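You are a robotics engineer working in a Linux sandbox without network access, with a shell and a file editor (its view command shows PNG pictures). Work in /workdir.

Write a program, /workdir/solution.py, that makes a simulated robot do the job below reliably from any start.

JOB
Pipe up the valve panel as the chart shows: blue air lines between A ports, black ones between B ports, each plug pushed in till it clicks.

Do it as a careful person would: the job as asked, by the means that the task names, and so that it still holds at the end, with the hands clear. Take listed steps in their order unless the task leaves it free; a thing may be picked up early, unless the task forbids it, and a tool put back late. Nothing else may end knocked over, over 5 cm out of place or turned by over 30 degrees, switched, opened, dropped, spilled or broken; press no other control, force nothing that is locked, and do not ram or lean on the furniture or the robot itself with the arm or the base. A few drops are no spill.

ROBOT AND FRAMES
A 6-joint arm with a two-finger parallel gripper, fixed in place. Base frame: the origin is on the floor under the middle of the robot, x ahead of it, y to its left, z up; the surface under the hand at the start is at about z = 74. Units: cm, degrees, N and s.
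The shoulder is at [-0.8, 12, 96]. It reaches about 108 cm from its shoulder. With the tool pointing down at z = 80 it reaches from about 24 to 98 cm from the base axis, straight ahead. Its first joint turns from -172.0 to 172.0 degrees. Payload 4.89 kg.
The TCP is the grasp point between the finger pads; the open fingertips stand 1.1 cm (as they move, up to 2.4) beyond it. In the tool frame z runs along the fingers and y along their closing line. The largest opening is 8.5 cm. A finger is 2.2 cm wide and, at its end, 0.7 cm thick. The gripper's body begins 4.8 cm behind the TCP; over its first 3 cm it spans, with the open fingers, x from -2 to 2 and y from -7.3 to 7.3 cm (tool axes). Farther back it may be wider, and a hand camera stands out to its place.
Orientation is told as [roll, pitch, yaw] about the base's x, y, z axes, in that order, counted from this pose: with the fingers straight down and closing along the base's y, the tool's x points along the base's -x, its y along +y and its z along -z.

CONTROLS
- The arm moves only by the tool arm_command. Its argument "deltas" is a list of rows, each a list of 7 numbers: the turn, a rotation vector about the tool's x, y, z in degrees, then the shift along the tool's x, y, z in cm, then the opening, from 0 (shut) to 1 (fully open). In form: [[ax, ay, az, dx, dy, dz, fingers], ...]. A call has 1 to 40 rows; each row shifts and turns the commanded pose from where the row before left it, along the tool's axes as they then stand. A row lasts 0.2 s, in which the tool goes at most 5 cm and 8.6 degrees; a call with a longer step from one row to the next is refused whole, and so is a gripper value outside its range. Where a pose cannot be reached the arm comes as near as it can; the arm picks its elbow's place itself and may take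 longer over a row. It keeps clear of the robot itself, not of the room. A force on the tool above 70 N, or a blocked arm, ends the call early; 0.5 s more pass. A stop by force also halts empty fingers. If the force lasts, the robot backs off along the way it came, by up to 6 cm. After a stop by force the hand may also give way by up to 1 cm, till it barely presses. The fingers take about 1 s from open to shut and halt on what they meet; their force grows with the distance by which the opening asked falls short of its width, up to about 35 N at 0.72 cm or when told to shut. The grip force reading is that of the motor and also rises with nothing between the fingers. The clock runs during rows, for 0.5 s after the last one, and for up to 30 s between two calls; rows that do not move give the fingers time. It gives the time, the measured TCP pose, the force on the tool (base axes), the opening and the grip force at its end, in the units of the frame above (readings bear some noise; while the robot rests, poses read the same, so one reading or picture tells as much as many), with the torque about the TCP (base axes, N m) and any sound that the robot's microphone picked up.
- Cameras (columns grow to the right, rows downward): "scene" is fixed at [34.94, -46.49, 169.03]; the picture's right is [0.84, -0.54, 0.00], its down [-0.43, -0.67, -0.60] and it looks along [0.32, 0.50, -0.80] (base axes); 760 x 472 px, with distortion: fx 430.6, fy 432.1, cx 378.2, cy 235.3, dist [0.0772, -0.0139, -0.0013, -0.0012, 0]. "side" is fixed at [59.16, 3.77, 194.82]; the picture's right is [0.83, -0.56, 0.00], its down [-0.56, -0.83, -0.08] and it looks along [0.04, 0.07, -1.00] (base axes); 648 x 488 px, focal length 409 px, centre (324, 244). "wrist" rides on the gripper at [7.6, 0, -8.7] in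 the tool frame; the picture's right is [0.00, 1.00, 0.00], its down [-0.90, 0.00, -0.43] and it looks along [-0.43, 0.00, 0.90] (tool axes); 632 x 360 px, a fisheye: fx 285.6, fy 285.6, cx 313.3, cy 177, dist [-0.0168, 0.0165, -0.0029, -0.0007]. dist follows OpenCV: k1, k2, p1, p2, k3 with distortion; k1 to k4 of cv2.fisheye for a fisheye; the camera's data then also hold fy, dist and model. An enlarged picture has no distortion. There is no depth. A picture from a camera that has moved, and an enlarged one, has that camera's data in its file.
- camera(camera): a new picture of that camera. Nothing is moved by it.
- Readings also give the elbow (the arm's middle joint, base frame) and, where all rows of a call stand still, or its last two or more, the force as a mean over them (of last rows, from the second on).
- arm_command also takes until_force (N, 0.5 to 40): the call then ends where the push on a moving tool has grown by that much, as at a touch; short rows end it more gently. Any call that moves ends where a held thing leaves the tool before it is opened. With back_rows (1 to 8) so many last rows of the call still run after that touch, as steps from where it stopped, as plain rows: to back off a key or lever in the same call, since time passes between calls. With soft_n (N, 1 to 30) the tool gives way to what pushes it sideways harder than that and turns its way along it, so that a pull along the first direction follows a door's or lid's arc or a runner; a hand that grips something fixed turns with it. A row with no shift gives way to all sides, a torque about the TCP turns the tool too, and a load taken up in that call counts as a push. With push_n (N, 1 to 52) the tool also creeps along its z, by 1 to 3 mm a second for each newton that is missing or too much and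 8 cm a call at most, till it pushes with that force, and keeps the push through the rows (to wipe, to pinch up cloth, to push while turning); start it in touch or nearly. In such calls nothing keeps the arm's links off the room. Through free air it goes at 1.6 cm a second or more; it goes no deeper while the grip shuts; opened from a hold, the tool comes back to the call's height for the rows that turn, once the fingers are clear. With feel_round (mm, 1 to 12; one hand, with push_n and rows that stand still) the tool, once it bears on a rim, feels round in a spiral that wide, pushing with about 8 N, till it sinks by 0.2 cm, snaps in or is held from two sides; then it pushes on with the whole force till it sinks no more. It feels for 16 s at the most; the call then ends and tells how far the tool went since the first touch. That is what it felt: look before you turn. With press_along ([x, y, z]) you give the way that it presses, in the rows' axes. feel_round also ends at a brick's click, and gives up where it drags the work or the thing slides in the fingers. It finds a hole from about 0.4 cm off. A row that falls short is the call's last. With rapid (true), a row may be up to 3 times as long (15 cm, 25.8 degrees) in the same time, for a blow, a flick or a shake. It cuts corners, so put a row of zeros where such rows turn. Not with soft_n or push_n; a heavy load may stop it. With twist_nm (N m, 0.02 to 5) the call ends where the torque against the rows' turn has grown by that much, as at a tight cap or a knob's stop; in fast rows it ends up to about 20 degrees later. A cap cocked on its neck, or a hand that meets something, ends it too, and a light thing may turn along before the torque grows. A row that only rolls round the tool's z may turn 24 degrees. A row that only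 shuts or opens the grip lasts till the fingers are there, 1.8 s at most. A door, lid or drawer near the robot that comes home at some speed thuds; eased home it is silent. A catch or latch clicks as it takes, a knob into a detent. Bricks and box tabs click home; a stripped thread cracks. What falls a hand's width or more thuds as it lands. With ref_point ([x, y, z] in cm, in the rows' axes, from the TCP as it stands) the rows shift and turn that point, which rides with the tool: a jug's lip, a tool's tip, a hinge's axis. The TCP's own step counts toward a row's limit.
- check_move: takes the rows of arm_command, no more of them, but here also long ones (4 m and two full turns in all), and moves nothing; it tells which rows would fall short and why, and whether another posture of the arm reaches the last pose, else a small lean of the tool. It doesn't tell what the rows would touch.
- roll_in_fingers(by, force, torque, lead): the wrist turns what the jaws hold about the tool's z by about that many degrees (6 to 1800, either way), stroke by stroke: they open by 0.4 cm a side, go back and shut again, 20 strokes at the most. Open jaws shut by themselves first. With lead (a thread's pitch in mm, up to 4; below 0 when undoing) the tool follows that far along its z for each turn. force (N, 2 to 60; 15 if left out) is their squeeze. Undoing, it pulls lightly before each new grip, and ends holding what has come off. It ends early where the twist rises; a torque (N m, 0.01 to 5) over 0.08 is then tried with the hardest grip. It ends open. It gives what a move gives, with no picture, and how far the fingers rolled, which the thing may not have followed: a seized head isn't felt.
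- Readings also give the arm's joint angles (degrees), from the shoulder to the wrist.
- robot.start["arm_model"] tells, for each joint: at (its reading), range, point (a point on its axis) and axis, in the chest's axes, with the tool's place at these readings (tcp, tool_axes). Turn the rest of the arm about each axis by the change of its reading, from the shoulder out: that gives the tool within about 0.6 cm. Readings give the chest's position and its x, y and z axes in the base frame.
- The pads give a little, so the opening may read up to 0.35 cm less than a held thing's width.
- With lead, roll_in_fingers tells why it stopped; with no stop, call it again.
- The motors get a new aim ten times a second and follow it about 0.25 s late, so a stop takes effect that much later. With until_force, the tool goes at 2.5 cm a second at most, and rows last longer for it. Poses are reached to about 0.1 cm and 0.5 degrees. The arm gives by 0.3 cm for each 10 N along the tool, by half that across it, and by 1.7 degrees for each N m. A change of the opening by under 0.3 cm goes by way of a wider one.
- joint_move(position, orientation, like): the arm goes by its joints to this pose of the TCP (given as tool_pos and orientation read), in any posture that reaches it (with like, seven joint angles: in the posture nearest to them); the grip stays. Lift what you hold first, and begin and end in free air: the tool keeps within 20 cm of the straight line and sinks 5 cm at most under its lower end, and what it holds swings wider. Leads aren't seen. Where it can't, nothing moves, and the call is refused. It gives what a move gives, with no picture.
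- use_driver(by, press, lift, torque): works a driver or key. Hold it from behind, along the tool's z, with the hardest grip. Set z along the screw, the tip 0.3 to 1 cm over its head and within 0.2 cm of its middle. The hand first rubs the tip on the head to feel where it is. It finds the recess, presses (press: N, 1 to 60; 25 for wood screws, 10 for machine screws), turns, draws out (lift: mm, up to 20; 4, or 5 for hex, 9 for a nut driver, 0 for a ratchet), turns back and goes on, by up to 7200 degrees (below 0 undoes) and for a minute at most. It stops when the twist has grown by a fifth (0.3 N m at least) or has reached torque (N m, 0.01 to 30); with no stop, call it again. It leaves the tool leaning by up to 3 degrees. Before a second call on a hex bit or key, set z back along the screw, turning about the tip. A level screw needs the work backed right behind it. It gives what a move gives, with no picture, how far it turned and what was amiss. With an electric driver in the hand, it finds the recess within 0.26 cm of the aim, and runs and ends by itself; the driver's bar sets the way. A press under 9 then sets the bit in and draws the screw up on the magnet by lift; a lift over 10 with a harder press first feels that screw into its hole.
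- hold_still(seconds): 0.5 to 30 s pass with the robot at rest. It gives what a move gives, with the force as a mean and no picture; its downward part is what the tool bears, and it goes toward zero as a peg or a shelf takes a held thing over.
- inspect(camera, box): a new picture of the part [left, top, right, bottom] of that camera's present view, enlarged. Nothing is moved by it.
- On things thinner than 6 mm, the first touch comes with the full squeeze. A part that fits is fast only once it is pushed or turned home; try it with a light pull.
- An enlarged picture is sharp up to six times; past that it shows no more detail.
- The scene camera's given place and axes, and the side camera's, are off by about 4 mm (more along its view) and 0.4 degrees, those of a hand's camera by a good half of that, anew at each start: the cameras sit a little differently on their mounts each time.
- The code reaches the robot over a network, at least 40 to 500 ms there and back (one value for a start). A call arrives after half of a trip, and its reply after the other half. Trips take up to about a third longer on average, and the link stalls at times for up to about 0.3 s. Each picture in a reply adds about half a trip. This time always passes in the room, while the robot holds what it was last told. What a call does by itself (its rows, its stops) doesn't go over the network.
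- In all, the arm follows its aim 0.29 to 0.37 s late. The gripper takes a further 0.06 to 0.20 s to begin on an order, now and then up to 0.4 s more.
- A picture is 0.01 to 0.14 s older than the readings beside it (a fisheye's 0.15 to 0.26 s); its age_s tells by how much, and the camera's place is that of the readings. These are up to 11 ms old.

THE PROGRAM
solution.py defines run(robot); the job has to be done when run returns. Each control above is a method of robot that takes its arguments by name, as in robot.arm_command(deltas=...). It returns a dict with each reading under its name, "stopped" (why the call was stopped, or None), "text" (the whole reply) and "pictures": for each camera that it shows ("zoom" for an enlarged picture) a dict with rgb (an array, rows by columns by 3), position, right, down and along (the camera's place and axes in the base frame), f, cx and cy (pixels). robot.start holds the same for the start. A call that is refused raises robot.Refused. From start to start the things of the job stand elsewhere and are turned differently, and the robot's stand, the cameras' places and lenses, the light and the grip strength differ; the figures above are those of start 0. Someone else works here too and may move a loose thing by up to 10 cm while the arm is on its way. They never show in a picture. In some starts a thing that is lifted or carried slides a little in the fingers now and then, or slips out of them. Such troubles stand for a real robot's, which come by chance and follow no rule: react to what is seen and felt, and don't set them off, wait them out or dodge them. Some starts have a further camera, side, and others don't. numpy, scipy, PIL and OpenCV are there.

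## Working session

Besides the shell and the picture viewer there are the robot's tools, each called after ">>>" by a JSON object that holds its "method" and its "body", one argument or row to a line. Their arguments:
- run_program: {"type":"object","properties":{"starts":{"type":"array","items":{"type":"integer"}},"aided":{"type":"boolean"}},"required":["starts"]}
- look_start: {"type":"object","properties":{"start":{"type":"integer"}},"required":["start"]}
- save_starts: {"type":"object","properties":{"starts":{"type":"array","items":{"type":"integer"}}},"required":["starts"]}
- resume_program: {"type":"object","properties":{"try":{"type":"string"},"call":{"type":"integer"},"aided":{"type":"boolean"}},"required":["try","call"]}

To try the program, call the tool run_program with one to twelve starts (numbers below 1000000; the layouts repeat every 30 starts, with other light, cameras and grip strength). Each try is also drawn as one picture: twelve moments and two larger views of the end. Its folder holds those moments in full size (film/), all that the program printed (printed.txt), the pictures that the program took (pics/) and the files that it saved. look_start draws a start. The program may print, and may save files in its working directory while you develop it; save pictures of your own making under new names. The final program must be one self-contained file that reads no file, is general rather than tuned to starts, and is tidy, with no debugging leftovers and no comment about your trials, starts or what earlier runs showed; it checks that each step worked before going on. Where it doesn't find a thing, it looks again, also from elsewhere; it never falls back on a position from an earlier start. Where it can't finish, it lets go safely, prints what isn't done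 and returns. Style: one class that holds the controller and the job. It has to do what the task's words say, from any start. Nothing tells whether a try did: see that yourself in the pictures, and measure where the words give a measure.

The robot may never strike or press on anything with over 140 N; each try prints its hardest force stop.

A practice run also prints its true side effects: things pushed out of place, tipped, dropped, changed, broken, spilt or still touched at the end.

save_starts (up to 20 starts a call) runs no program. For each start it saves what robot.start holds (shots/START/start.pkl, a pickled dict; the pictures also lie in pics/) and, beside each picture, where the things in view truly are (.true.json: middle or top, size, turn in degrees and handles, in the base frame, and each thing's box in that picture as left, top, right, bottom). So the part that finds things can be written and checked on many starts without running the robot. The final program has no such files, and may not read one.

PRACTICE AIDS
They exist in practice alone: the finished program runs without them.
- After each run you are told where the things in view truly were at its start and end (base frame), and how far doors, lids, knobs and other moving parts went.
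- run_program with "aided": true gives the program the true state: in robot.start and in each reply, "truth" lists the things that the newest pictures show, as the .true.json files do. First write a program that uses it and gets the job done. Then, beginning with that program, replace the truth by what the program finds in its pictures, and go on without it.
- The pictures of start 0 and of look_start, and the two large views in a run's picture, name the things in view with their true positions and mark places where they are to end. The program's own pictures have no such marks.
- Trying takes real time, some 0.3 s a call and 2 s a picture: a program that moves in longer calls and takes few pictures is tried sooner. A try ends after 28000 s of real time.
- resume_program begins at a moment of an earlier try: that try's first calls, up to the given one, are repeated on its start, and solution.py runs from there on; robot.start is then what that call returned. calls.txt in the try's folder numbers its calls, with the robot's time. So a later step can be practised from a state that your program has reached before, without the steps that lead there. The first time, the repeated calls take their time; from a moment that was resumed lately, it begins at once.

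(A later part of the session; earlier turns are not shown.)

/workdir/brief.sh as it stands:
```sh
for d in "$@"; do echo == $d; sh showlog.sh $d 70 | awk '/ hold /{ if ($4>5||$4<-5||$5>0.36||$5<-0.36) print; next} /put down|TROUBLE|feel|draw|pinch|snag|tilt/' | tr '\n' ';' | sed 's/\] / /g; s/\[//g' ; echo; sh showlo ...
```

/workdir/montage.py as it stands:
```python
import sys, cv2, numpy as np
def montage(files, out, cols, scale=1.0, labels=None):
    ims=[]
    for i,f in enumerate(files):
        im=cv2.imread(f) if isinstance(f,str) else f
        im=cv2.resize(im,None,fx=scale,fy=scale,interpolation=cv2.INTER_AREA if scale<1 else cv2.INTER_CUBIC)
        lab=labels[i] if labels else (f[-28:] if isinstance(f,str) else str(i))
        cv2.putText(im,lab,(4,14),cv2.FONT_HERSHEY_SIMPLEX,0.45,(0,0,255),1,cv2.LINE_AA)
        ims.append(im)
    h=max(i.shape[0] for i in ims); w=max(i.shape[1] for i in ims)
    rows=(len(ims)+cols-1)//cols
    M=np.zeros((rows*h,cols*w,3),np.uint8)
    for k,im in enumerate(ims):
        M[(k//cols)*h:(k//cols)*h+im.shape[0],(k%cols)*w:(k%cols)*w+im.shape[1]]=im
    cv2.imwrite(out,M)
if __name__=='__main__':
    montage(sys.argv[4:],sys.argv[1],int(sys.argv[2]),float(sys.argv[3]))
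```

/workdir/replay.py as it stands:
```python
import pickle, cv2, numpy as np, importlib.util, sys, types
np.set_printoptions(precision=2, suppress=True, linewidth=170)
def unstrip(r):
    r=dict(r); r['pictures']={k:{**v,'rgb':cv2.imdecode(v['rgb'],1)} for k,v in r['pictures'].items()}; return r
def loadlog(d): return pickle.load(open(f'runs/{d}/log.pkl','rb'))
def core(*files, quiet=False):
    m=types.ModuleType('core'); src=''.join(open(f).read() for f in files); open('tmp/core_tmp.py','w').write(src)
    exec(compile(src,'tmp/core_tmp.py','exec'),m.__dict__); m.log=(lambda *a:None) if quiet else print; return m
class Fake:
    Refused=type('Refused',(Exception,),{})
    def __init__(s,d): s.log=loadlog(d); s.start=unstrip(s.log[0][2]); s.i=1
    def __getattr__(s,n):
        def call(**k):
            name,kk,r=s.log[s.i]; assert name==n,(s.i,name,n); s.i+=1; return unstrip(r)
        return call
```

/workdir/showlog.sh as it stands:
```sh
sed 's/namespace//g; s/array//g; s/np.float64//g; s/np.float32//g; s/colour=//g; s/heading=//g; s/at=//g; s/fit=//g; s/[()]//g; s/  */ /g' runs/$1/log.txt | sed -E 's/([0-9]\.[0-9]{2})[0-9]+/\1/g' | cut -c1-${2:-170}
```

>>> {"method": "run_program", "body": {
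  "starts": [96,116,145,89,100,62,63,67,68,73,74,76]
}}

```text
start 96: the program ran to its end; ended at 1349 s after 513 calls; force stops 0; side effects: none; picture: runs/020_start96/film.png
truly, at the start (base frame, cm): blue air line middle [7.0, 74.4, 74.2]; blue air plug middle [19.7, 82.3, 74.6], turned -63.0 degrees; blue air plug middle [15.5, 76.3, 74.6], turned -63.0 degrees; black air line middle [12.4, 65.3, 74.2]; black air plug middle [23.3, 75.5, 74.6], turned -52.0 degrees; black air plug middle [20.3, 68.8, 74.6], turned -53.0 degrees; blue air line middle [27.0, 62.9, 74.2]; blue air plug middle [35.7, 75.1, 74.6], turned -41.0 degrees; blue air plug middle [34.1, 67.9, 74.6], turned -41.0 degrees; black air line middle [72.9, 26.6, 74.2]; black air plug middle [78.9, 40.3, 74.6], turned -39.0 degrees; black air plug middle [77.5, 33.1, 74.6], turned -39.0 degrees; blue air line middle [78.6, 12.7, 74.2]; blue air plug middle [79.9, 27.6, 74.6], turned -10.0 degrees; blue air plug middle [82.1, 20.5, 74.6], turned -7.0 degrees; black air line middle [70.8, 4.2, 74.4]
truly, at the end (base frame, cm): blue air line middle [35.7, 30.4, 75.3]; blue air plug middle [33.2, 46.6, 77.6], turned -45.0 degrees; blue air plug middle [50.6, 29.3, 77.6], turned -45.0 degrees; black air line middle [38.4, 27.7, 75.4]; black air plug middle [35.9, 43.9, 77.6], turned -45.0 degrees; black air plug middle [53.2, 26.7, 77.6], turned -45.0 degrees; blue air line middle [24.7, 40.2, 75.7]; blue air plug middle [39.7, 40.2, 77.6], turned -45.0 degrees; blue air plug middle [27.3, 52.6, 77.6], turned 135.0 degrees; black air line middle [30.6, 35.0, 76.1]; black air plug middle [30.0, 49.9, 77.6], turned 135.0 degrees; black air plug middle [42.3, 37.5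, 77.6], turned -45.0 degrees; blue air line middle [42.0, 23.2, 76.9]; blue air plug middle [57.0, 22.9, 77.6], turned 134.0 degrees; blue air plug middle [45.1, 34.8, 77.6], turned -45.0 degrees; black air line middle [48.7, 17.4, 76.5]
Setback: something lay in the fingers' way to a hose.
All six air lines are plugged in as the chart shows.

start 116: the program ran to its end; ended at 908 s after 354 calls; force stops 0; side effects: none; picture: runs/020_start116/film.png
truly, at the start (base frame, cm): blue air line middle [55.4, 63.9, 74.4]; blue air plug middle [70.3, 61.6, 74.7], turned -101.0 degrees; blue air plug middle [62.7, 59.1, 74.7], turned -105.0 degrees; black air line middle [65.7, 59.3, 74.2]; black air plug middle [79.4, 53.5, 74.6], turned -118.0 degrees; black air plug middle [72.1, 53.5, 74.6], turned -118.0 degrees; blue air line middle [53.0, 45.7, 74.2]; blue air plug middle [67.9, 47.6, 74.6], turned -88.0 degrees; blue air plug middle [61.5, 43.9, 74.6], turned -88.0 degrees; black air line middle [71.9, -7.8, 76.4]; black air plug middle [83.8, -14.4, 74.7], turned -116.0 degrees; black air plug middle [76.3, -14.9, 74.6], turned -113.0 degrees; blue air line middle [51.0, -16.9, 74.2]; blue air plug middle [64.8, -22.8, 74.6], turned -119.0 degrees; blue air plug middle [57.4, -22.8, 74.6], turned -119.0 degrees; black air line middle [58.9, -32.2, 74.2]
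truly, at the end (base frame, cm): blue air line middle [45.9, 29.4, 76.2]; blue air plug middle [56.5, 20.4, 77.6], turned -90.0 degrees; blue air plug middle [56.5, 37.9, 77.6], turned 90.0 degrees; black air line middle [46.6, 12.5, 75.5]; black air plug middle [56.5, 25.7, 77.6], turned -90.0 degrees; black air plug middle [56.5, 1.2, 77.6], turned -90.0 degrees; blue air line middle [47.1, 18.3, 75.4]; blue air plug middle [56.5, 5.0, 77.6], turned -90.0 degrees; blue air plug middle [56.5, 29.5, 77.6], turned 90.0 degrees; black air line middle [46.0, 27.6, 76.1]; black air plug middle [56.5, 16.6, 77.5], turned 92.0 degrees; black air plug middle [56.5, 34.1, 77.6], turned -90.0 degrees; blue air line middle [45.8, 5.0, 76.3]; blue air plug middle [56.5, -4.1, 77.6], turned 91.0 degrees; blue air plug middle [56.5, 12.7, 77.6], turned -90.0 degrees; black air line middle [45.5, -0.7, 75.6]
All six air lines are plugged in as the chart shows.

start 145: the program ran to its end; ended at 907 s after 372 calls; force stops 0; side effects: none; picture: runs/020_start145/film.png
truly, at the start (base frame, cm): blue air line middle [55.5, 62.0, 74.2]; blue air plug middle [70.4, 60.7, 74.6], turned -100.0 degrees; blue air plug middle [63.4, 58.4, 74.6], turned -100.0 degrees; black air line middle [72.3, 41.2, 74.7]; black air plug middle [85.5, 44.2, 74.6], turned -63.0 degrees; black air plug middle [81.2, 38.1, 74.6], turned -63.0 degrees; blue air line middle [60.9, 48.7, 74.2]; blue air plug middle [75.1, 43.9, 74.6], turned -114.0 degrees; blue air plug middle [67.7, 43.4, 74.6], turned -114.0 degrees; black air line middle [72.9, -17.1, 74.7]; black air plug middle [87.7, -15.7, 74.6], turned -92.0 degrees; black air plug middle [81.1, -18.9, 74.6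], turned -93.0 degrees; blue air line middle [62.9, -25.9, 74.2]; blue air plug middle [77.9, -25.5, 74.6], turned -94.0 degrees; blue air plug middle [71.1, -28.5, 74.6], turned -94.0 degrees; black air line middle [51.4, -31.7, 74.2]
truly, at the end (base frame, cm): blue air line middle [51.7, 11.4, 75.3]; blue air plug middle [61.5, 24.5, 77.6], turned -90.0 degrees; blue air plug middle [61.5, 0.0, 77.6], turned -90.0 degrees; black air line middle [51.8, 8.6, 75.8]; black air plug middle [61.5, 20.7, 77.6], turned -90.0 degrees; black air plug middle [61.5, -3.8, 77.6], turned 90.0 degrees; blue air line middle [50.6, 22.8, 75.5]; blue air plug middle [61.5, 32.9, 77.6], turned -90.0 degrees; blue air plug middle [61.5, 15.4, 77.6], turned -90.0 degrees; black air line middle [51.8, 21.7, 76.7]; black air plug middle [61.5, 11.6, 77.6], turned -136.0 degrees; black air plug middle [61.5, 29.1, 77.6], turned -90.0 degrees; blue air line middle [50.5, -0.7, 76.3]; blue air plug middle [61.5, -9.1, 77.6], turned 90.0 degrees; blue air plug middle [61.5, 7.7, 77.6], turned -90.0 degrees; black air line middle [51.0, -3.3, 76.6]
All six air lines are plugged in as the chart shows.

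start 89: the program ran to its end; ended at 961 s after 353 calls; force stops 0; side effects: none; picture: runs/020_start89/film.png
truly, at the start (base frame, cm): blue air line middle [60.7, 45.3, 74.2]; blue air plug middle [74.5, 51.2, 74.6], turned -72.0 degrees; blue air plug middle [69.4, 45.9, 74.6], turned -72.0 degrees; black air line middle [69.8, 39.8, 74.2]; black air plug middle [84.8, 40.5, 74.6], turned -93.0 degrees; black air plug middle [78.1, 37.3, 74.6], turned -93.0 degrees; blue air line middle [79.1, 30.5, 74.2]; blue air plug middle [93.6, 34.5, 74.6], turned -80.0 degrees; blue air plug middle [87.8, 29.9, 74.6], turned -80.0 degrees; black air line middle [77.4, -28.4, 74.2]; black air plug middle [92.4, -29.3, 74.6], turned -108.0 degrees; black air plug middle [85.1, -30.7, 74.6], turned -108.0 degrees; blue air line middle [61.4, -38.0, 74.2]; blue air plug middle [76.4, -37.0, 74.6], turned -92.0 degrees; blue air plug middle [69.8, -40.3, 74.6], turned -92.0 degrees; black air line middle [64.6, -41.3, 74.4]
truly, at the end (base frame, cm): blue air line middle [56.5, 1.6, 75.5]; blue air plug middle [66.5, 14.5, 77.6], turned -90.0 degrees; blue air plug middle [66.5, -10.0, 77.6], turned -90.0 degrees; black air line middle [56.6, -2.5, 75.6]; black air plug middle [66.5, 10.7, 77.6], turned -90.0 degrees; black air plug middle [66.5, -13.8, 77.6], turned -90.0 degrees; blue air line middle [56.3, 15.3, 76.4]; blue air plug middle [66.5, 22.9, 77.6], turned -87.0 degrees; blue air plug middle [66.5, 5.4, 77.6], turned 90.0 degrees; black air line middle [56.2, 11.6, 76.6]; black air plug middle [66.5, 1.6, 77.6], turned 92.0 degrees; black air plug middle [66.5, 19.1, 77.6], turned -90.0 degrees; blue air line middle [55.6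, -10.1, 76.4]; blue air plug middle [66.5, -19.1, 77.6], turned 90.0 degrees; blue air plug middle [66.5, -2.3, 77.6], turned -90.0 degrees; black air line middle [56.4, -13.3, 76.7]
All six air lines are plugged in as the chart shows.

start 100: the program ran to its end; ended at 1219 s after 468 calls; force stops 0; side effects: none; picture: runs/020_start100/film.png
truly, at the start (base frame, cm): blue air line middle [12.4, 59.5, 74.3]; blue air plug middle [20.9, 71.8, 74.6], turned -39.0 degrees; blue air plug middle [19.4, 64.5, 74.6], turned -39.0 degrees; black air line middle [16.1, 54.9, 74.3]; black air plug middle [30.4, 60.6, 74.6], turned -68.0 degrees; black air plug middle [24.2, 54.6, 74.6], turned -74.0 degrees; blue air line middle [39.4, 60.0, 74.2]; blue air plug middle [45.4, 73.1, 74.6], turned -18.0 degrees; blue air plug middle [46.7, 65.8, 74.6], turned -19.0 degrees; black air line middle [76.9, 16.3, 74.7]; black air plug middle [87.8, 26.4, 74.6], turned -56.0 degrees; black air plug middle [84.3, 19.9, 74.6], turned -56.0 degrees; blue air line middle [72.8, 1.7, 74.2]; blue air plug middle [83.1, 12.6, 74.6], turned -49.0 degrees; blue air plug middle [80.6, 5.7, 74.6], turned -49.0 degrees; black air line middle [78.6, 0.2, 74.2]
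truly, at the end (base frame, cm): blue air line middle [41.5, 24.4, 75.9]; blue air plug middle [57.6, 22.3, 77.6], turned 135.0 degrees; blue air plug middle [40.3, 39.6, 77.6], turned 135.0 degrees; black air line middle [44.0, 22.1, 76.2]; black air plug middle [60.3, 19.6, 77.6], turned 133.0 degrees; black air plug middle [43.0, 36.9, 77.6], turned 135.0 degrees; blue air line middle [35.4, 30.3, 76.4]; blue air plug middle [34.4, 45.5, 77.6], turned 134.0 degrees; blue air plug middle [46.7, 33.1, 77.6], turned -44.0 degrees; black air line middle [35.3, 30.1, 77.4]; black air plug middle [49.4, 30.4, 77.6], turned 136.0 degrees; black air plug middle [37.1, 42.8, 77.6], turned -45.0 degrees; blue air line middle [50.2, 14.3, 76.3]; blue air plug middle [64.1, 15.8, 77.6], turned 135.0 degrees; blue air plug middle [52.2, 27.7, 77.6], turned -45.0 degrees; black air line middle [52.6, 12.8, 76.6]
Setback: a move ended early (stopped in row 1: the held thing left the tool; the commanded pose is now the measured one).
All six air lines are plugged in as the chart shows.

start 62: the program ran to its end; ended at 886 s after 348 calls; force stops 0; side effects: none; picture: runs/020_start62/film.png
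truly, at the start (base frame, cm): blue air line middle [57.5, 39.0, 74.2]; blue air plug middle [72.1, 42.7, 74.6], turned -81.0 degrees; blue air plug middle [66.2, 38.2, 74.6], turned -81.0 degrees; black air line middle [74.1, 36.3, 74.2]; black air plug middle [89.0, 38.1, 74.6], turned -91.0 degrees; black air plug middle [82.5, 34.8, 74.6], turned -91.0 degrees; blue air line middle [82.1, 29.9, 74.2]; blue air plug middle [96.6, 26.1, 74.6], turned -110.0 degrees; blue air plug middle [89.3, 25.0, 74.6], turned -110.0 degrees; black air line middle [68.3, -36.4, 74.2]; black air plug middle [83.3, -36.2, 74.6], turned -95.0 degrees; black air plug middle [76.5, -39.2, 74.6], turned -95.0 degrees; blue air line middle [71.1, -42.7, 74.3]; blue air plug middle [85.7, -40.5, 74.6], turned -93.0 degrees; blue air plug middle [79.8, -44.9, 74.6], turned -87.0 degrees; black air line middle [66.5, -45.7, 74.3]
truly, at the end (base frame, cm): blue air line middle [57.1, -1.8, 75.5]; blue air plug middle [66.5, -15.0, 77.6], turned -90.0 degrees; blue air plug middle [66.5, 9.5, 77.6], turned 90.0 degrees; black air line middle [56.7, -7.6, 75.5]; black air plug middle [66.5, 5.7, 77.6], turned -90.0 degrees; black air plug middle [66.5, -18.8, 77.6], turned -90.0 degrees; blue air line middle [55.7, 7.5, 75.6]; blue air plug middle [66.5, 17.9, 77.6], turned -90.0 degrees; blue air plug middle [66.5, 0.4, 77.6], turned -90.0 degrees; black air line middle [55.5, -20.7, 75.6]; black air plug middle [66.5, -11.1, 77.6], turned -90.0 degrees; black air plug middle [66.5, -27.9, 77.6], turned -90.0 degrees; blue air line middle [55.9, -17.5, 75.7]; blue air plug middle [66.4, -7.3, 77.6], turned 90.0 degrees; blue air plug middle [66.5, -24.1, 77.6], turned -90.0 degrees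; black air line middle [55.7, 6.1, 76.5]
Setback: a hose was not caught cleanly.
All six air lines are plugged in as the chart shows.

start 63: the program ran to its end; ended at 854 s after 344 calls; force stops 0; side effects: none; picture: runs/020_start63/film.png
truly, at the start (base frame, cm): blue air line middle [62.2, 53.7, 74.2]; blue air plug middle [77.0, 56.1, 74.6], turned -86.0 degrees; blue air plug middle [70.7, 52.1, 74.6], turned -86.0 degrees; black air line middle [81.3, 37.0, 74.2]; black air plug middle [95.4, 32.0, 74.6], turned -115.0 degrees; black air plug middle [88.0, 31.7, 74.6], turned -115.0 degrees; blue air line middle [65.1, 39.9, 74.3]; blue air plug middle [80.3, 37.5, 74.6], turned -101.0 degrees; blue air plug middle [72.2, 36.3, 74.6], turned -100.0 degrees; black air line middle [70.2, -23.8, 74.3]; black air plug middle [85.1, -26.1, 74.6], turned -111.0 degrees; black air plug middle [77.7, -27.0, 74.6], turned -111.0 degrees; blue air line middle [72.7, -28.7, 74.2]; blue air plug middle [87.2, -32.4, 74.6], turned -110.0 degrees; blue air plug middle [79.9, -33.5, 74.6], turned -110.0 degrees; black air line middle [69.3, -36.6, 74.2]
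truly, at the end (base frame, cm): blue air line middle [56.6, 6.5, 75.6]; blue air plug middle [66.5, 19.5, 77.6], turned -90.0 degrees; blue air plug middle [66.5, -5.0, 77.6], turned -90.0 degrees; black air line middle [56.6, 2.7, 75.8]; black air plug middle [66.5, 15.7, 77.6], turned -90.0 degrees; black air plug middle [66.5, -8.8, 77.6], turned -91.0 degrees; blue air line middle [55.7, 17.5, 75.5]; blue air plug middle [66.5, 27.9, 77.6], turned -90.0 degrees; blue air plug middle [66.5, 10.4, 77.6], turned -90.0 degrees; black air line middle [56.0, 16.3, 76.8]; black air plug middle [66.5, 6.6, 77.6], turned 93.0 degrees; black air plug middle [66.5, 24.1, 77.6], turned -90.0 degrees; blue air line middle [55.6, -5.7, 76.3]; blue air plug middle [66.5, -14.1, 77.6], turned 90.0 degrees; blue air plug middle [66.5, 2.7, 77.6], turned -90.0 degrees; black air line middle [56.0, -8.3, 76.5]
All six air lines are plugged in as the chart shows.

start 67: the program ran to its end; ended at 941 s after 336 calls; force stops 0; side effects: none; picture: runs/020_start67/film.png
truly, at the start (base frame, cm): blue air line middle [13.6, 63.5, 74.3]; blue air plug middle [14.8, 78.4, 74.6], turned -10.0 degrees; blue air plug middle [17.3, 71.3, 74.7], turned -11.0 degrees; black air line middle [20.6, 68.7, 74.2]; black air plug middle [30.0, 80.4, 74.6], turned -44.0 degrees; black air plug middle [28.0, 73.3, 74.6], turned -45.0 degrees; blue air line middle [26.3, 69.3, 74.4]; blue air plug middle [39.5, 76.6, 74.6], turned -73.0 degrees; blue air plug middle [34.3, 71.3, 74.6], turned -73.0 degrees; black air line middle [57.2, 9.0, 74.2]; black air plug middle [69.1, 18.0, 74.6], turned -59.0 degrees; black air plug middle [65.4, 11.6, 74.6], turned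 -59.0 degrees; blue air line middle [75.1, 23.4, 74.2]; blue air plug middle [80.0, 37.7, 74.6], turned -27.0 degrees; blue air plug middle [80.1, 30.3, 74.6], turned -27.0 degrees; black air line middle [82.3, 6.1, 74.2]
truly, at the end (base frame, cm): blue air line middle [34.5, 32.1, 75.4]; blue air plug middle [50.5, 29.3, 77.6], turned -45.0 degrees; blue air plug middle [33.2, 46.7, 77.6], turned 135.0 degrees; black air line middle [38.2, 27.7, 75.5]; black air plug middle [35.9, 44.0, 77.6], turned -45.0 degrees; black air plug middle [53.2, 26.7, 77.6], turned -45.0 degrees; blue air line middle [24.7, 40.6, 76.1]; blue air plug middle [39.7, 40.2, 77.6], turned -45.0 degrees; blue air plug middle [27.3, 52.6, 77.6], turned 133.0 degrees; black air line middle [45.5, 19.7, 76.6]; black air plug middle [59.7, 20.2, 77.6], turned 135.0 degrees; black air plug middle [47.8, 32.1, 77.6], turned -45.0 degrees; blue air line middle [43.2, 21.2, 76.3]; blue air plug middle [57.0, 22.9, 77.6], turned 135.0 degrees; blue air plug middle [45.1, 34.8, 77.6], turned -45.0 degrees; black air line middle [28.0, 36.7, 76.6]
All six air lines are plugged in as the chart shows.

start 68: the program ran to its end; ended at 1071 s after 395 calls; force stops 0; side effects: none; picture: runs/020_start68/film.png
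truly, at the start (base frame, cm): blue air line middle [21.3, 68.9, 74.2]; blue air plug middle [30.8, 80.4, 74.6], turned -45.0 degrees; blue air plug middle [28.7, 73.4, 74.6], turned -45.0 degrees; black air line middle [34.5, 63.3, 74.2]; black air plug middle [38.0, 77.8, 74.6], turned -19.0 degrees; black air plug middle [39.2, 70.5, 74.6], turned -19.0 degrees; blue air line middle [30.5, 52.7, 74.4]; blue air plug middle [39.5, 64.6, 74.7], turned -38.0 degrees; blue air plug middle [37.6, 57.7, 74.6], turned -43.0 degrees; black air line middle [75.5, 13.3, 74.2]; black air plug middle [86.4, 23.6, 74.6], turned -56.0 degrees; black air plug middle [83.1, 17.0, 74.6], turned -56.0 degrees; blue air line middle [75.3, 2.2, 74.2]; blue air plug middle [86.0, 12.7, 74.6], turned -51.0 degrees; blue air plug middle [83.2, 5.9, 74.6], turned -51.0 degrees; black air line middle [85.8, 0.1, 74.2]
truly, at the end (base frame, cm): blue air line middle [42.7, 23.3, 75.3]; blue air plug middle [40.3, 39.6, 77.6], turned -45.0 degrees; blue air plug middle [57.6, 22.3, 77.6], turned -45.0 degrees; black air line middle [45.2, 20.6, 75.6]; black air plug middle [43.0, 36.9, 77.6], turned -45.0 degrees; black air plug middle [60.3, 19.6, 77.6], turned -45.0 degrees; blue air line middle [31.8, 33.1, 75.7]; blue air plug middle [46.7, 33.2, 77.6], turned -45.0 degrees; blue air plug middle [34.3, 45.5, 77.5], turned 135.0 degrees; black air line middle [35.5, 29.9, 76.7]; black air plug middle [49.4, 30.5, 77.6], turned 137.0 degrees; black air plug middle [37.0, 42.8, 77.6], turned -45.0 degrees; blue air line middle [50.9, 13.4, 75.4]; blue air plug middle [52.1, 27.7, 77.6], turned -45.0 degrees; blue air plug middle [64.0, 15.8, 77.6], turned -45.0 degrees; black air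 line middle [52.6, 12.1, 76.5]
Setback: a line was caught, or slipped, as it was lifted.
All six air lines are plugged in as the chart shows.

start 73: the program ran to its end; ended at 888 s after 354 calls; force stops 0; side effects: none; picture: runs/020_start73/film.png
truly, at the start (base frame, cm): blue air line middle [70.7, 57.3, 74.2]; blue air plug middle [84.4, 51.4, 74.6], turned -119.0 degrees; blue air plug middle [77.1, 51.4, 74.6], turned -119.0 degrees; black air line middle [65.5, 48.8, 74.2]; black air plug middle [80.4, 45.0, 74.6], turned -102.0 degrees; black air plug middle [71.6, 43.3, 74.6], turned -117.0 degrees; blue air line middle [68.4, 39.9, 74.2]; blue air plug middle [83.2, 38.1, 74.6], turned -100.0 degrees; blue air plug middle [76.5, 36.2, 74.6], turned -103.0 degrees; black air line middle [72.2, -24.1, 74.2]; black air plug middle [87.0, -22.1, 74.6], turned -88.0 degrees; black air plug middle [80.6, -25.9, 74.6], turned -88.0 degrees; blue air line middle [59.7, -32.8, 74.2]; blue air plug middle [74.7, -32.9, 74.6], turned -95.0 degrees; blue air plug middle [67.9, -35.8, 74.6], turned -96.0 degrees; black air line middle [67.5, -43.1, 74.2]
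truly, at the end (base frame, cm): blue air line middle [51.6, 6.3, 75.5]; blue air plug middle [61.5, 19.5, 77.6], turned -90.0 degrees; blue air plug middle [61.5, -5.0, 77.6], turned -90.0 degrees; black air line middle [51.7, 2.5, 75.3]; black air plug middle [61.5, 15.7, 77.6], turned -90.0 degrees; black air plug middle [61.5, -8.8, 77.6], turned -90.0 degrees; blue air line middle [50.9, 21.1, 75.9]; blue air plug middle [61.5, 10.4, 77.6], turned -90.0 degrees; blue air plug middle [61.5, 27.9, 77.6], turned 90.0 degrees; black air line middle [53.3, 13.6, 76.9]; black air plug middle [61.5, 24.1, 77.6], turned 92.0 degrees; black air plug middle [61.5, 6.6, 77.6], turned -92.0 degrees; blue air line middle [50.6, -5.3, 76.3]; blue air plug middle [61.5, -14.1, 77.6], turned 90.0 degrees; blue air plug middle [61.5, 2.7, 77.6], turned -90.0 degrees; black air line middle [50.7, -8.9, 76.5]
All six air lines are plugged in as the chart shows.

start 74: the program ran to its end; ended at 1027 s after 375 calls; force stops 0; side effects: none; picture: runs/020_start74/film.png
truly, at the start (base frame, cm): blue air line middle [49.0, 45.7, 74.3]; blue air plug middle [64.2, 46.1, 74.6], turned -93.0 degrees; blue air plug middle [56.9, 43.4, 74.6], turned -92.0 degrees; black air line middle [47.4, 40.5, 74.3]; black air plug middle [61.4, 35.6, 74.6], turned -114.0 degrees; black air plug middle [54.3, 34.9, 74.6], turned -116.0 degrees; blue air line middle [48.2, 25.5, 74.2]; blue air plug middle [62.6, 29.7, 74.6], turned -79.0 degrees; blue air plug middle [56.9, 25.0, 74.6], turned -79.0 degrees; black air line middle [60.3, -33.9, 74.2]; black air plug middle [75.3, -34.9, 74.6], turned -103.0 degrees; black air plug middle [68.1, -36.7, 74.6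], turned -102.0 degrees; blue air line middle [70.6, -40.1, 74.2]; blue air plug middle [84.7, -34.7, 74.6], turned -75.0 degrees; blue air plug middle [79.2, -39.9, 74.6], turned -76.0 degrees; black air line middle [63.9, -43.0, 74.4]
truly, at the end (base frame, cm): blue air line middle [45.6, 7.8, 75.6]; blue air plug middle [56.5, 17.9, 77.6], turned -90.0 degrees; blue air plug middle [56.5, 0.4, 77.6], turned -90.0 degrees; black air line middle [46.6, -7.1, 75.7]; black air plug middle [56.5, 5.7, 77.6], turned -90.0 degrees; black air plug middle [56.5, -18.8, 77.6], turned -90.0 degrees; blue air line middle [47.1, -1.8, 75.3]; blue air plug middle [56.5, -15.0, 77.6], turned -90.0 degrees; blue air plug middle [56.5, 9.5, 77.6], turned 90.0 degrees; black air line middle [45.8, 6.1, 76.6]; black air plug middle [56.5, -3.4, 77.6], turned 90.0 degrees; black air plug middle [56.5, 14.1, 77.6], turned -90.0 degrees; blue air line middle [45.6, -15.4, 76.3]; blue air plug middle [56.5, -24.1, 77.6], turned 90.0 degrees; blue air plug middle [56.5, -7.3, 77.6], turned -90.0 degrees; black air line middle [46.2, -18.4, 76.7]
All six air lines are plugged in as the chart shows.

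start 76: the program ran to its end; ended at 1519 s after 569 calls; force stops 0; side effects: none; picture: runs/020_start76/film.png
truly, at the start (base frame, cm): blue air line middle [14.4, 77.2, 74.2]; blue air plug middle [18.8, 91.6, 74.6], turned -23.0 degrees; blue air plug middle [19.4, 84.1, 74.6], turned -22.0 degrees; black air line middle [13.3, 66.1, 74.7]; black air plug middle [24.1, 76.4, 74.6], turned 140.0 degrees; black air plug middle [19.7, 70.9, 74.6], turned 118.0 degrees; blue air line middle [21.5, 66.9, 74.2]; blue air plug middle [29.5, 79.5, 74.6], turned -38.0 degrees; blue air plug middle [28.3, 72.2, 74.6], turned -38.0 degrees; black air line middle [58.7, 17.4, 74.4]; black air plug middle [69.4, 27.8, 74.6], turned -57.0 degrees; black air plug middle [66.4, 21.3, 74.6], turned -47.0 degrees; blue air line middle [60.7, 16.2, 74.3]; blue air plug middle [74.4, 21.6, 74.6], turned -76.0 degrees; blue air plug middle [69.7, 16.4, 74.6], turned -73.0 degrees; black air line middle [73.2, 13.5, 74.2]
truly, at the end (base frame, cm): blue air line middle [35.4, 37.5, 75.4]; blue air plug middle [33.2, 53.7, 77.6], turned -45.0 degrees; blue air plug middle [50.5, 36.4, 77.6], turned -45.0 degrees; black air line middle [38.2, 35.8, 76.6]; black air plug middle [35.9, 51.0, 77.6], turned -43.0 degrees; black air plug middle [53.2, 33.7, 77.6], turned 135.0 degrees; blue air line middle [24.7, 47.8, 76.3]; blue air plug middle [39.7, 47.3, 77.6], turned -45.0 degrees; blue air plug middle [27.3, 59.7, 77.6], turned 134.0 degrees; black air line middle [28.1, 44.1, 76.6]; black air plug middle [42.3, 44.6, 77.6], turned 136.0 degrees; black air plug middle [30.0, 57.0, 77.6], turned -45.0 degrees; blue air line middle [43.5, 28.0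, 76.1]; blue air plug middle [57.0, 30.0, 77.5], turned 135.0 degrees; blue air plug middle [45.1, 41.9, 77.6], turned -45.0 degrees; black air line middle [45.6, 26.5, 76.5]
Setback: the free end of a line can't be reached.
Setback: the free end of a line can't be reached.
Setback: the free end of a line can't be reached.
Setback: the free end of a line can't be reached.
Setback: the free end of a line can't be reached.
All six air lines are plugged in as the chart shows.
```

```bash
cd /workdir && sed -i 's/sh showlog.sh $d 70 | awk/sh showlog.sh $d 46 | awk/' brief.sh && sh brief.sh $(ls runs | grep ^020) | cut -c1-1800 | grep -v "^0\.[0-9][0-9]/\|^1\.00/"; for d in $(ls runs | grep ^020); do sh showlog.sh $d 130 | grep " port " | tail -12 | awk '{if(min==""||$5<min)min=$5; if(mx==""||$6>mx)mx=$6} END{printf "%s/%s ",min,mx}'; done
```

```text
== 020_start100
37 0 hold 6.40 0.28;37 0 put down -8. 6. 76.57 0. 0. ];60 0 hold 5.76 0.68;60 0 put down -10. -4. 76.57 0. 0. ];83 0 hold 18.56 1.16;89 277 feel False -2.95 -9.9 79.52 -7.93 ;90 281 put down -8. 8. 76.57 0. 0. ];108 0 tilt -14.58 16.47 76.66 111. -13.44];216 576 pinch 19.88 32.11 76.57 4. 0.  19;262 0 tilt -14.78 32.69 77.04 38. 16. ];325 872 TROUBLE a move ended early stopped i;433 0 draw in cost=0.80, grasp=-20.18, -3.5;439 1157 pinch -20.18 -3.58 76.57 -80. 0. ];
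== 020_start116
78 181 pinch  -2.9 46.26 76.57 -12. 0.  -;123 0 tilt -21.16 26.62 76.66 32. -15.36];334 0 tilt -18.47 3.38 76.68 -95. 3.2 ];
== 020_start145
82 179 pinch  17.11 32.64 76.57 -10. 0.  ;
== 020_start62
291 742 pinch  5.72 -44.31 76.57 24. 0.  ;293 746 TROUBLE a hose was not caught cleanl;
== 020_start63
42 110 feel True -1.61 -9.88 79.43 -8.53 ;154 0 draw in cost=0.83, grasp=-20.17, 1.02;160 395 pinch -20.17 1.02 76.57 -84. 0.  ;
== 020_start67
78 196 pinch  12.5 33.58 76.57 -18. 0.  1;122 0 tilt -19.52 29.05 76.62 100. -6.4 ];
== 020_start68
83 0 tilt 15.46 32.7 76.68 7. 3.2 ];202 0 hold 8.31 0.54;202 0 put down  -8. -18. 76.57 -0. 0. ];223 594 snag stopped in row 4: the held thin;225 597 TROUBLE a line was caught, or slippe;361 0 draw in cost=2.21, grasp=-21.65, 10.4;367 997 pinch -21.65 10.4 76.57 72. 0.  -;
== 020_start73
284 684 pinch  6.73 -32.31 76.57 13. 0.  ;321 0 draw in cost=0.02, grasp=-21.09, -2.2;327 826 pinch -21.09 -2.24 76.57 2.98 0.  ;
== 020_start74
147 0 draw in cost=1.04, grasp=-18.16, 4.44;154 417 pinch -18.16 4.44 76.57 88. 0.  -;161 0 draw in cost=2.71, grasp=-15.98, 0.8 ;168 461 pinch -15.98 0.8 76.57 72. 0.  -1;175 0 draw in cost=0.69, grasp=-18.27, -4.5;181 505 pinch -18.27 -4.52 76.57 -70. 0.  ;193 0 tilt -11.54 14.26 76.72 84. 4.48];
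== 020_start76
173 0 TROUBLE the free end of a line can't b;202 0 TROUBLE the free end of a line can't b;231 0 TROUBLE the free end of a line can't b;260 0 TROUBLE the free end of a line can't b;289 0 draw in cost=2.0, grasp= -7.86, -14.6;296 775 pinch  -7.86 -14.61 76.57 0. 0.  ;327 0 TROUBLE the free end of a line can't b;356 0 draw in cost=1.98, grasp= -6.72, -16.;362 936 pinch  -6.72 -16.49 76.57 34. 0.  ;373 0 draw in cost=0.30, grasp=-16.06, 6.94;380 994 pinch -16.06 6.94 76.57 31. 0.  -;
== 020_start89
131 335 pinch 18.96 33.23 76.57 9. 0.  19;
== 020_start96
196 475 pinch  -3.53 -46.1 76.57 -28. 0.  ;257 0 draw in cost=5.58, grasp=-22.73, -9.3;264 671 pinch -22.73 -9.38 76.57 8. 0.  -;275 0 draw in cost=0.24, grasp=-23.7 , -23.;281 716 pinch -23.7 -23.08 76.57 -25. 0.  ;369 931 TROUBLE something lay in the fingers;382 964 pinch  7.25 -32.65 76.57 10. 0.  ;421 0 draw in cost=0.62, grasp=-21.55, 2.29;427 1109 pinch -21.55 2.29 76.57 -62. 0.  ;434 0 draw in cost=0.61, grasp=-18.85, 7.03;440 1148 pinch -18.85 7.03 76.57 -61. 0.  ;447 0 draw in cost=0.35, grasp=-19.71, 4.88;454 1192 pinch -19.71 4.88 76.57 -36. 0.  ;461 0 draw in cost=0.54, grasp=-11.34, -0.0;468 1236 pinch -11.34 -0.02 76.57 -54. 0. ];475 0 draw in cost=1.48, grasp=-18.81, 1.22;482 1277 pinch -18.81 1.22 76.57 -48. 0.  ;
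0.88/0.01 0.91/0.05 0.79/0.03 0.90/0.05 0.74/0.05 0.94/0.07 0.92/0.05 0.85/0.01 0.89/0.01 0.89/0.01 0.90/0.03 0.86/0.01 
```

```bash
cd /workdir && cat > pm.py <<'EOF'
import cv2,glob,sys
from montage import montage
# usage: pm.py cols scale x0 x1 y0 y1 run:lo-hi ...
cols,scale,x0,x1,y0,y1=map(float,sys.argv[1:7]); ims=[];labs=[]
for a in sys.argv[7:]:
    run,r=a.split(':'); lo,hi=map(int,r.split('-'))
    for fn in sorted(glob.glob(f'runs/{run}/plan_*.png')):
        n=int(fn[-8:-4])
        if lo<=n<=hi: ims.append(cv2.imread(fn)[int((36-x1)/.08):int((36-x0)/.08),int((68-y1)/.08):int((68-y0)/.08)]); labs.append(f'{run[9:]} {n}')
montage(ims,'tmp/m.png',int(cols),scale,labs)
EOF
sh showlog.sh 020_start76 150 | awk -F'[][ ]' '$2>=118 && $2<=395' | grep -v "trace\| pull\| pre \|options\|port\|pin \|clutter\|costs" | head -40; python3 pm.py 4 0.45 -34 10 -35 45 020_start76:120-395
```

```text
[124 0] line 3, 9 9 [-5.65, 1, 9, [-20. , 8.2], 4.22, -1, 3, [-16. , -17.3]]
[126 0] pick 1, [ 1.5 , 36.22], -17.0, 0.91 [ 0.83 36.42 76.57 -17. -0. ]
[134 355] shut 1.4 [ 0.8 36.4 76.63] [0.06 0.01 0.2 ]
[134 355] top [ 0.63 36.33 137.9 0. -40. ]
[138 397] laid [-20. 8.2] [-14.7 8.2 115.9 0. 0. ] 1.4
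[140 0] hold -0.64 0.04
[145 411] push True [ -1.7 -13.83 79.61] [-1.27 -3.4 0.6 ] True
[173 0] mate 9 []
[173 0] TROUBLE the free end of a line can't be reached
[202 0] mate 9 []
[202 0] TROUBLE the free end of a line can't be reached
[231 0] mate 9 []
[231 0] TROUBLE the free end of a line can't be reached
[260 0] mate 9 []
[260 0] TROUBLE the free end of a line can't be reached
[289 0] mate 9 []
[289 0] draw in cost=2.0, grasp=[ -7.86, -14.61, 76.57, 0. , 0. ], along=28.0, 0.0 -24.0 -2.44 14.34 80.0
[296 775] pinch [ -7.86 -14.61 76.57 0. 0. ] [ -7.89 -14.52 76.55] 0.21 [ 0.23 0.41 -0.11] 19.5
[327 0] mate 9 []
[327 0] TROUBLE the free end of a line can't be reached
[356 0] mate 9 []
[356 0] draw in cost=1.98, grasp=[ -6.72, -16.49, 76.57, 34. , 0. ], along=29.0, 33.99 -18.0 6.43 13.38 80.0
[362 936] pinch [ -6.72 -16.49 76.57 34. 0. ] [ -6.82 -16.6 76.67] 0.24 [ 0.06 -0.36 0.02] 19.6
[373 0] mate 9 [[-12.49, 8.89], 32.0, 0.76]
[373 0] draw in cost=0.30, grasp=[-16.06, 6.94, 76.57, 31. , 0. ], along=35.0, 30.99 -22.0 9.64 11.89 80.00
[380 994] pinch [-16.06 6.94 76.57 31. 0. ] [-16.05 6.98 76.65] 0.34 [-0.03 0.2 0.04] 20.2
[387 0] mate 9 [[-20.08, 8.12], 54.0, 0.94]
[389 0] pick 1, [-20.04, 8.2 ], 53.0, 0.94 [-20.46 7.64 76.57 53. -0. ]
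```

View /workdir/tmp/m.png

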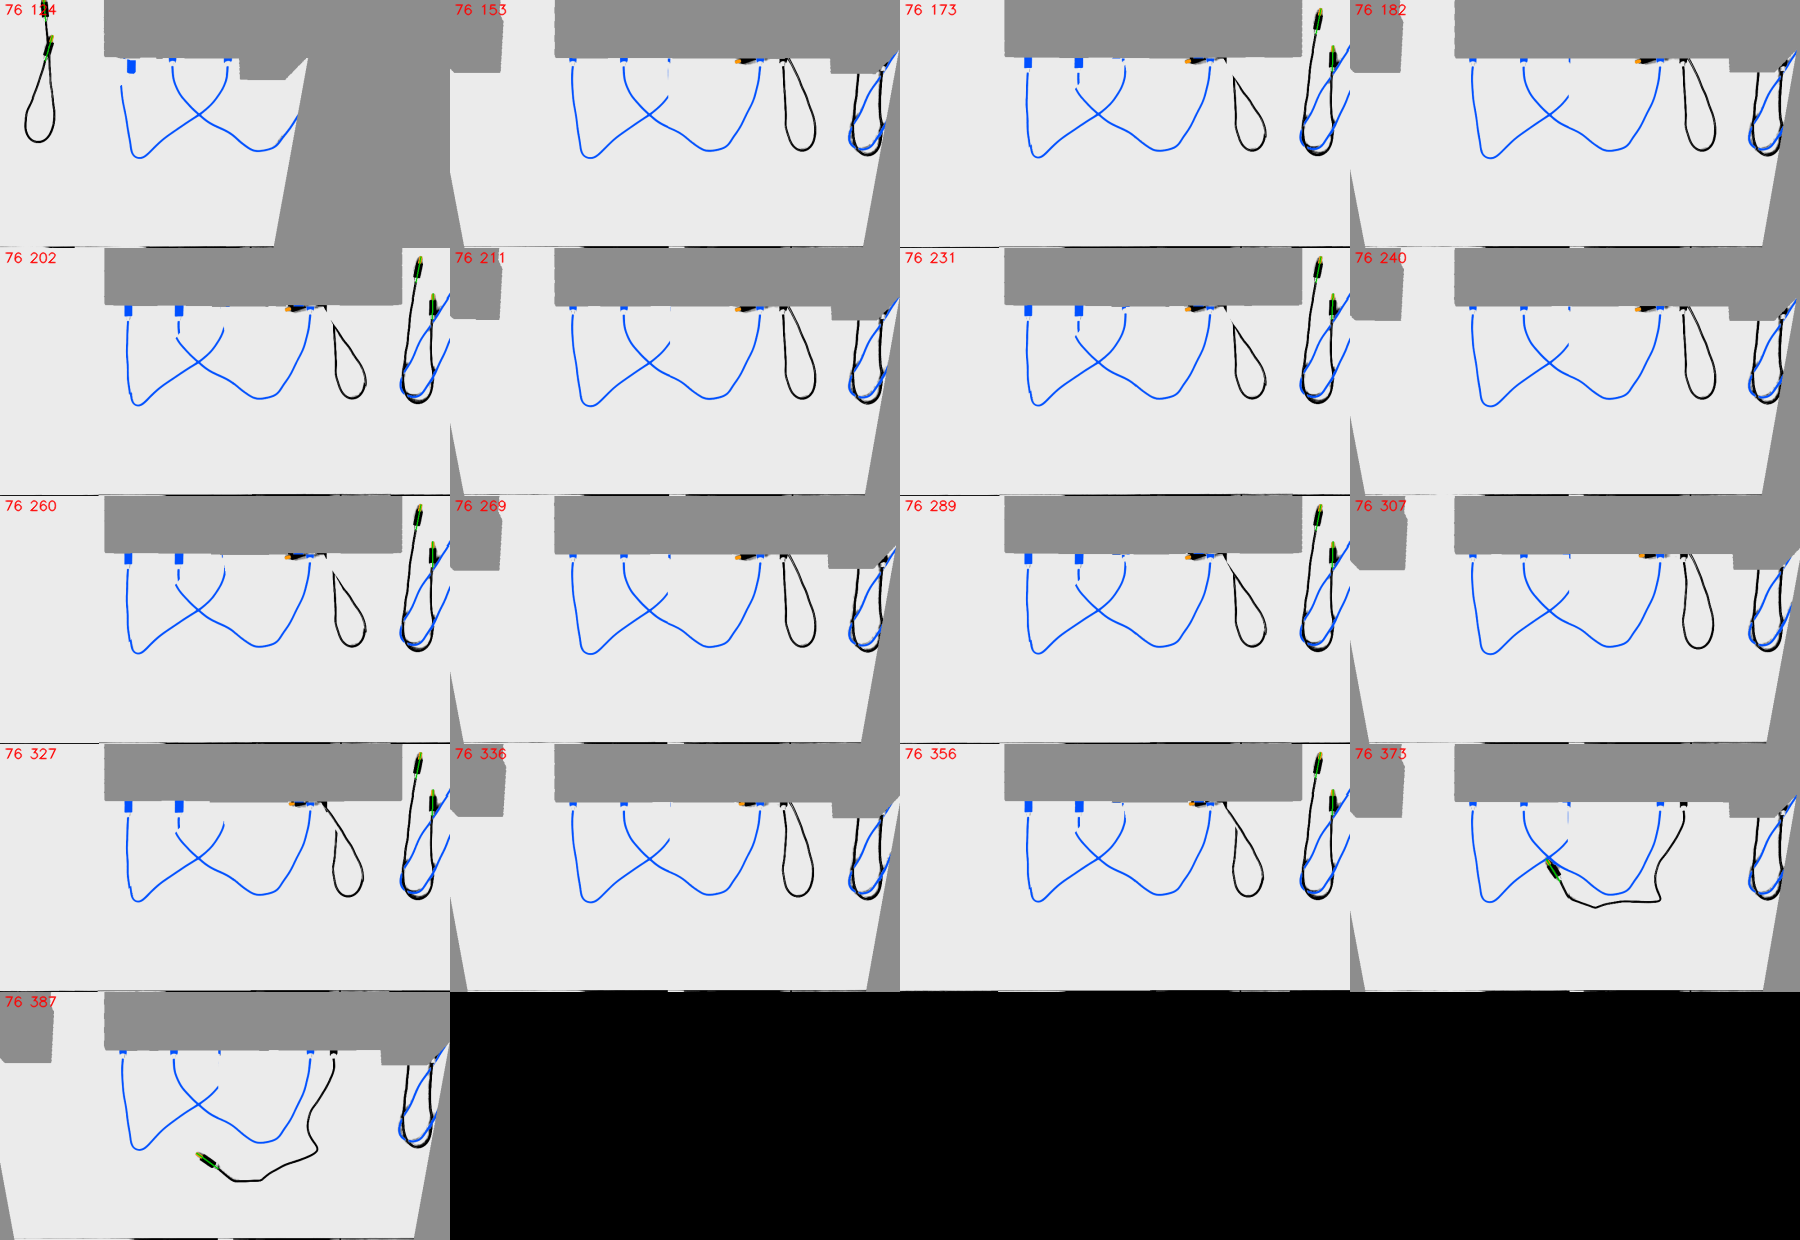

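```bash
cd /workdir && sh showlog.sh 020_start76 150 | awk -F'[][ ]' '$2>=150 && $2<=175 || $2==289'; ls runs/020_start76/film | head -30; python3 - <<'EOF'
from replay import *
from montage import montage
L=loadlog('020_start76'); ims=[];labs=[]
for i in range(124,174):
    r=unstrip(L[i][2])
    for k,v in r['pictures'].items():
        print(i,np.round(v['position']),end=';')
        if i in (126,131,133,140,151,153): ims.append(v['rgb'][...,::-1].copy()); labs.append(str(i))
montage(ims,'tmp/m.png',3,0.8,labs)
EOF
```

```text
[153 0] trace 1 [ -2.09 -14.27 180. ] 40.0
[173 0] trace 1 [ -2.09 -14.27 180. ] 40.0
[173 0] trace 0 [ 3.37 -36.02 149. ] 7.52
[173 0] trace 1 [ 3.88 -28.93 169. ] 5.81
[173 0] trace 1 [ 3.97 -45.95 161. ] 4.33
[173 0] mate 9 []
[173 0] costs inf inf
[173 0] TROUBLE the free end of a line can't be reached
[289 0] trace 1 [ -2.1 -14.27 180. ] 40.0
[289 0] trace 0 [ 3.36 -36.04 149. ] 7.49
[289 0] trace 1 [ 3.86 -28.93 169. ] 5.79
[289 0] trace 1 [ 3.9 -45.94 161. ] 4.34
[289 0] mate 9 []
[289 0] costs inf 2.0
[289 0] draw in cost=2.0, grasp=[ -7.86, -14.61, 76.57, 0. , 0. ], along=28.0, 0.0 -24.0 -2.44 14.34 80.0
00_0s.png
01_42s.png
02_110s.png
03_167s.png
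04_257s.png
05_381s.png
06_479s.png
07_668s.png
08_925s.png
09_1150s.png
10_1353s.png
11_1519s.png
124 [ 18.  75. 116.];126 [17. 70. 97.];133 [12. 67. 85.];140 [43. 23. 89.];151 [ 35.  24. 116.];153 [ 15.  44. 116.];155 [ 19.  36. 116.];157 [ 35.  24. 116.];159 [ 61.  16. 116.];161 [ 81.  10. 116.];163 [ 74.  29. 116.];165 [ 57.  -5. 116.];167 [ 16.  61. 116.];169 [  6.  77. 116.];171 [ -5.  57. 116.];173 [ 26.  72. 116.];
```

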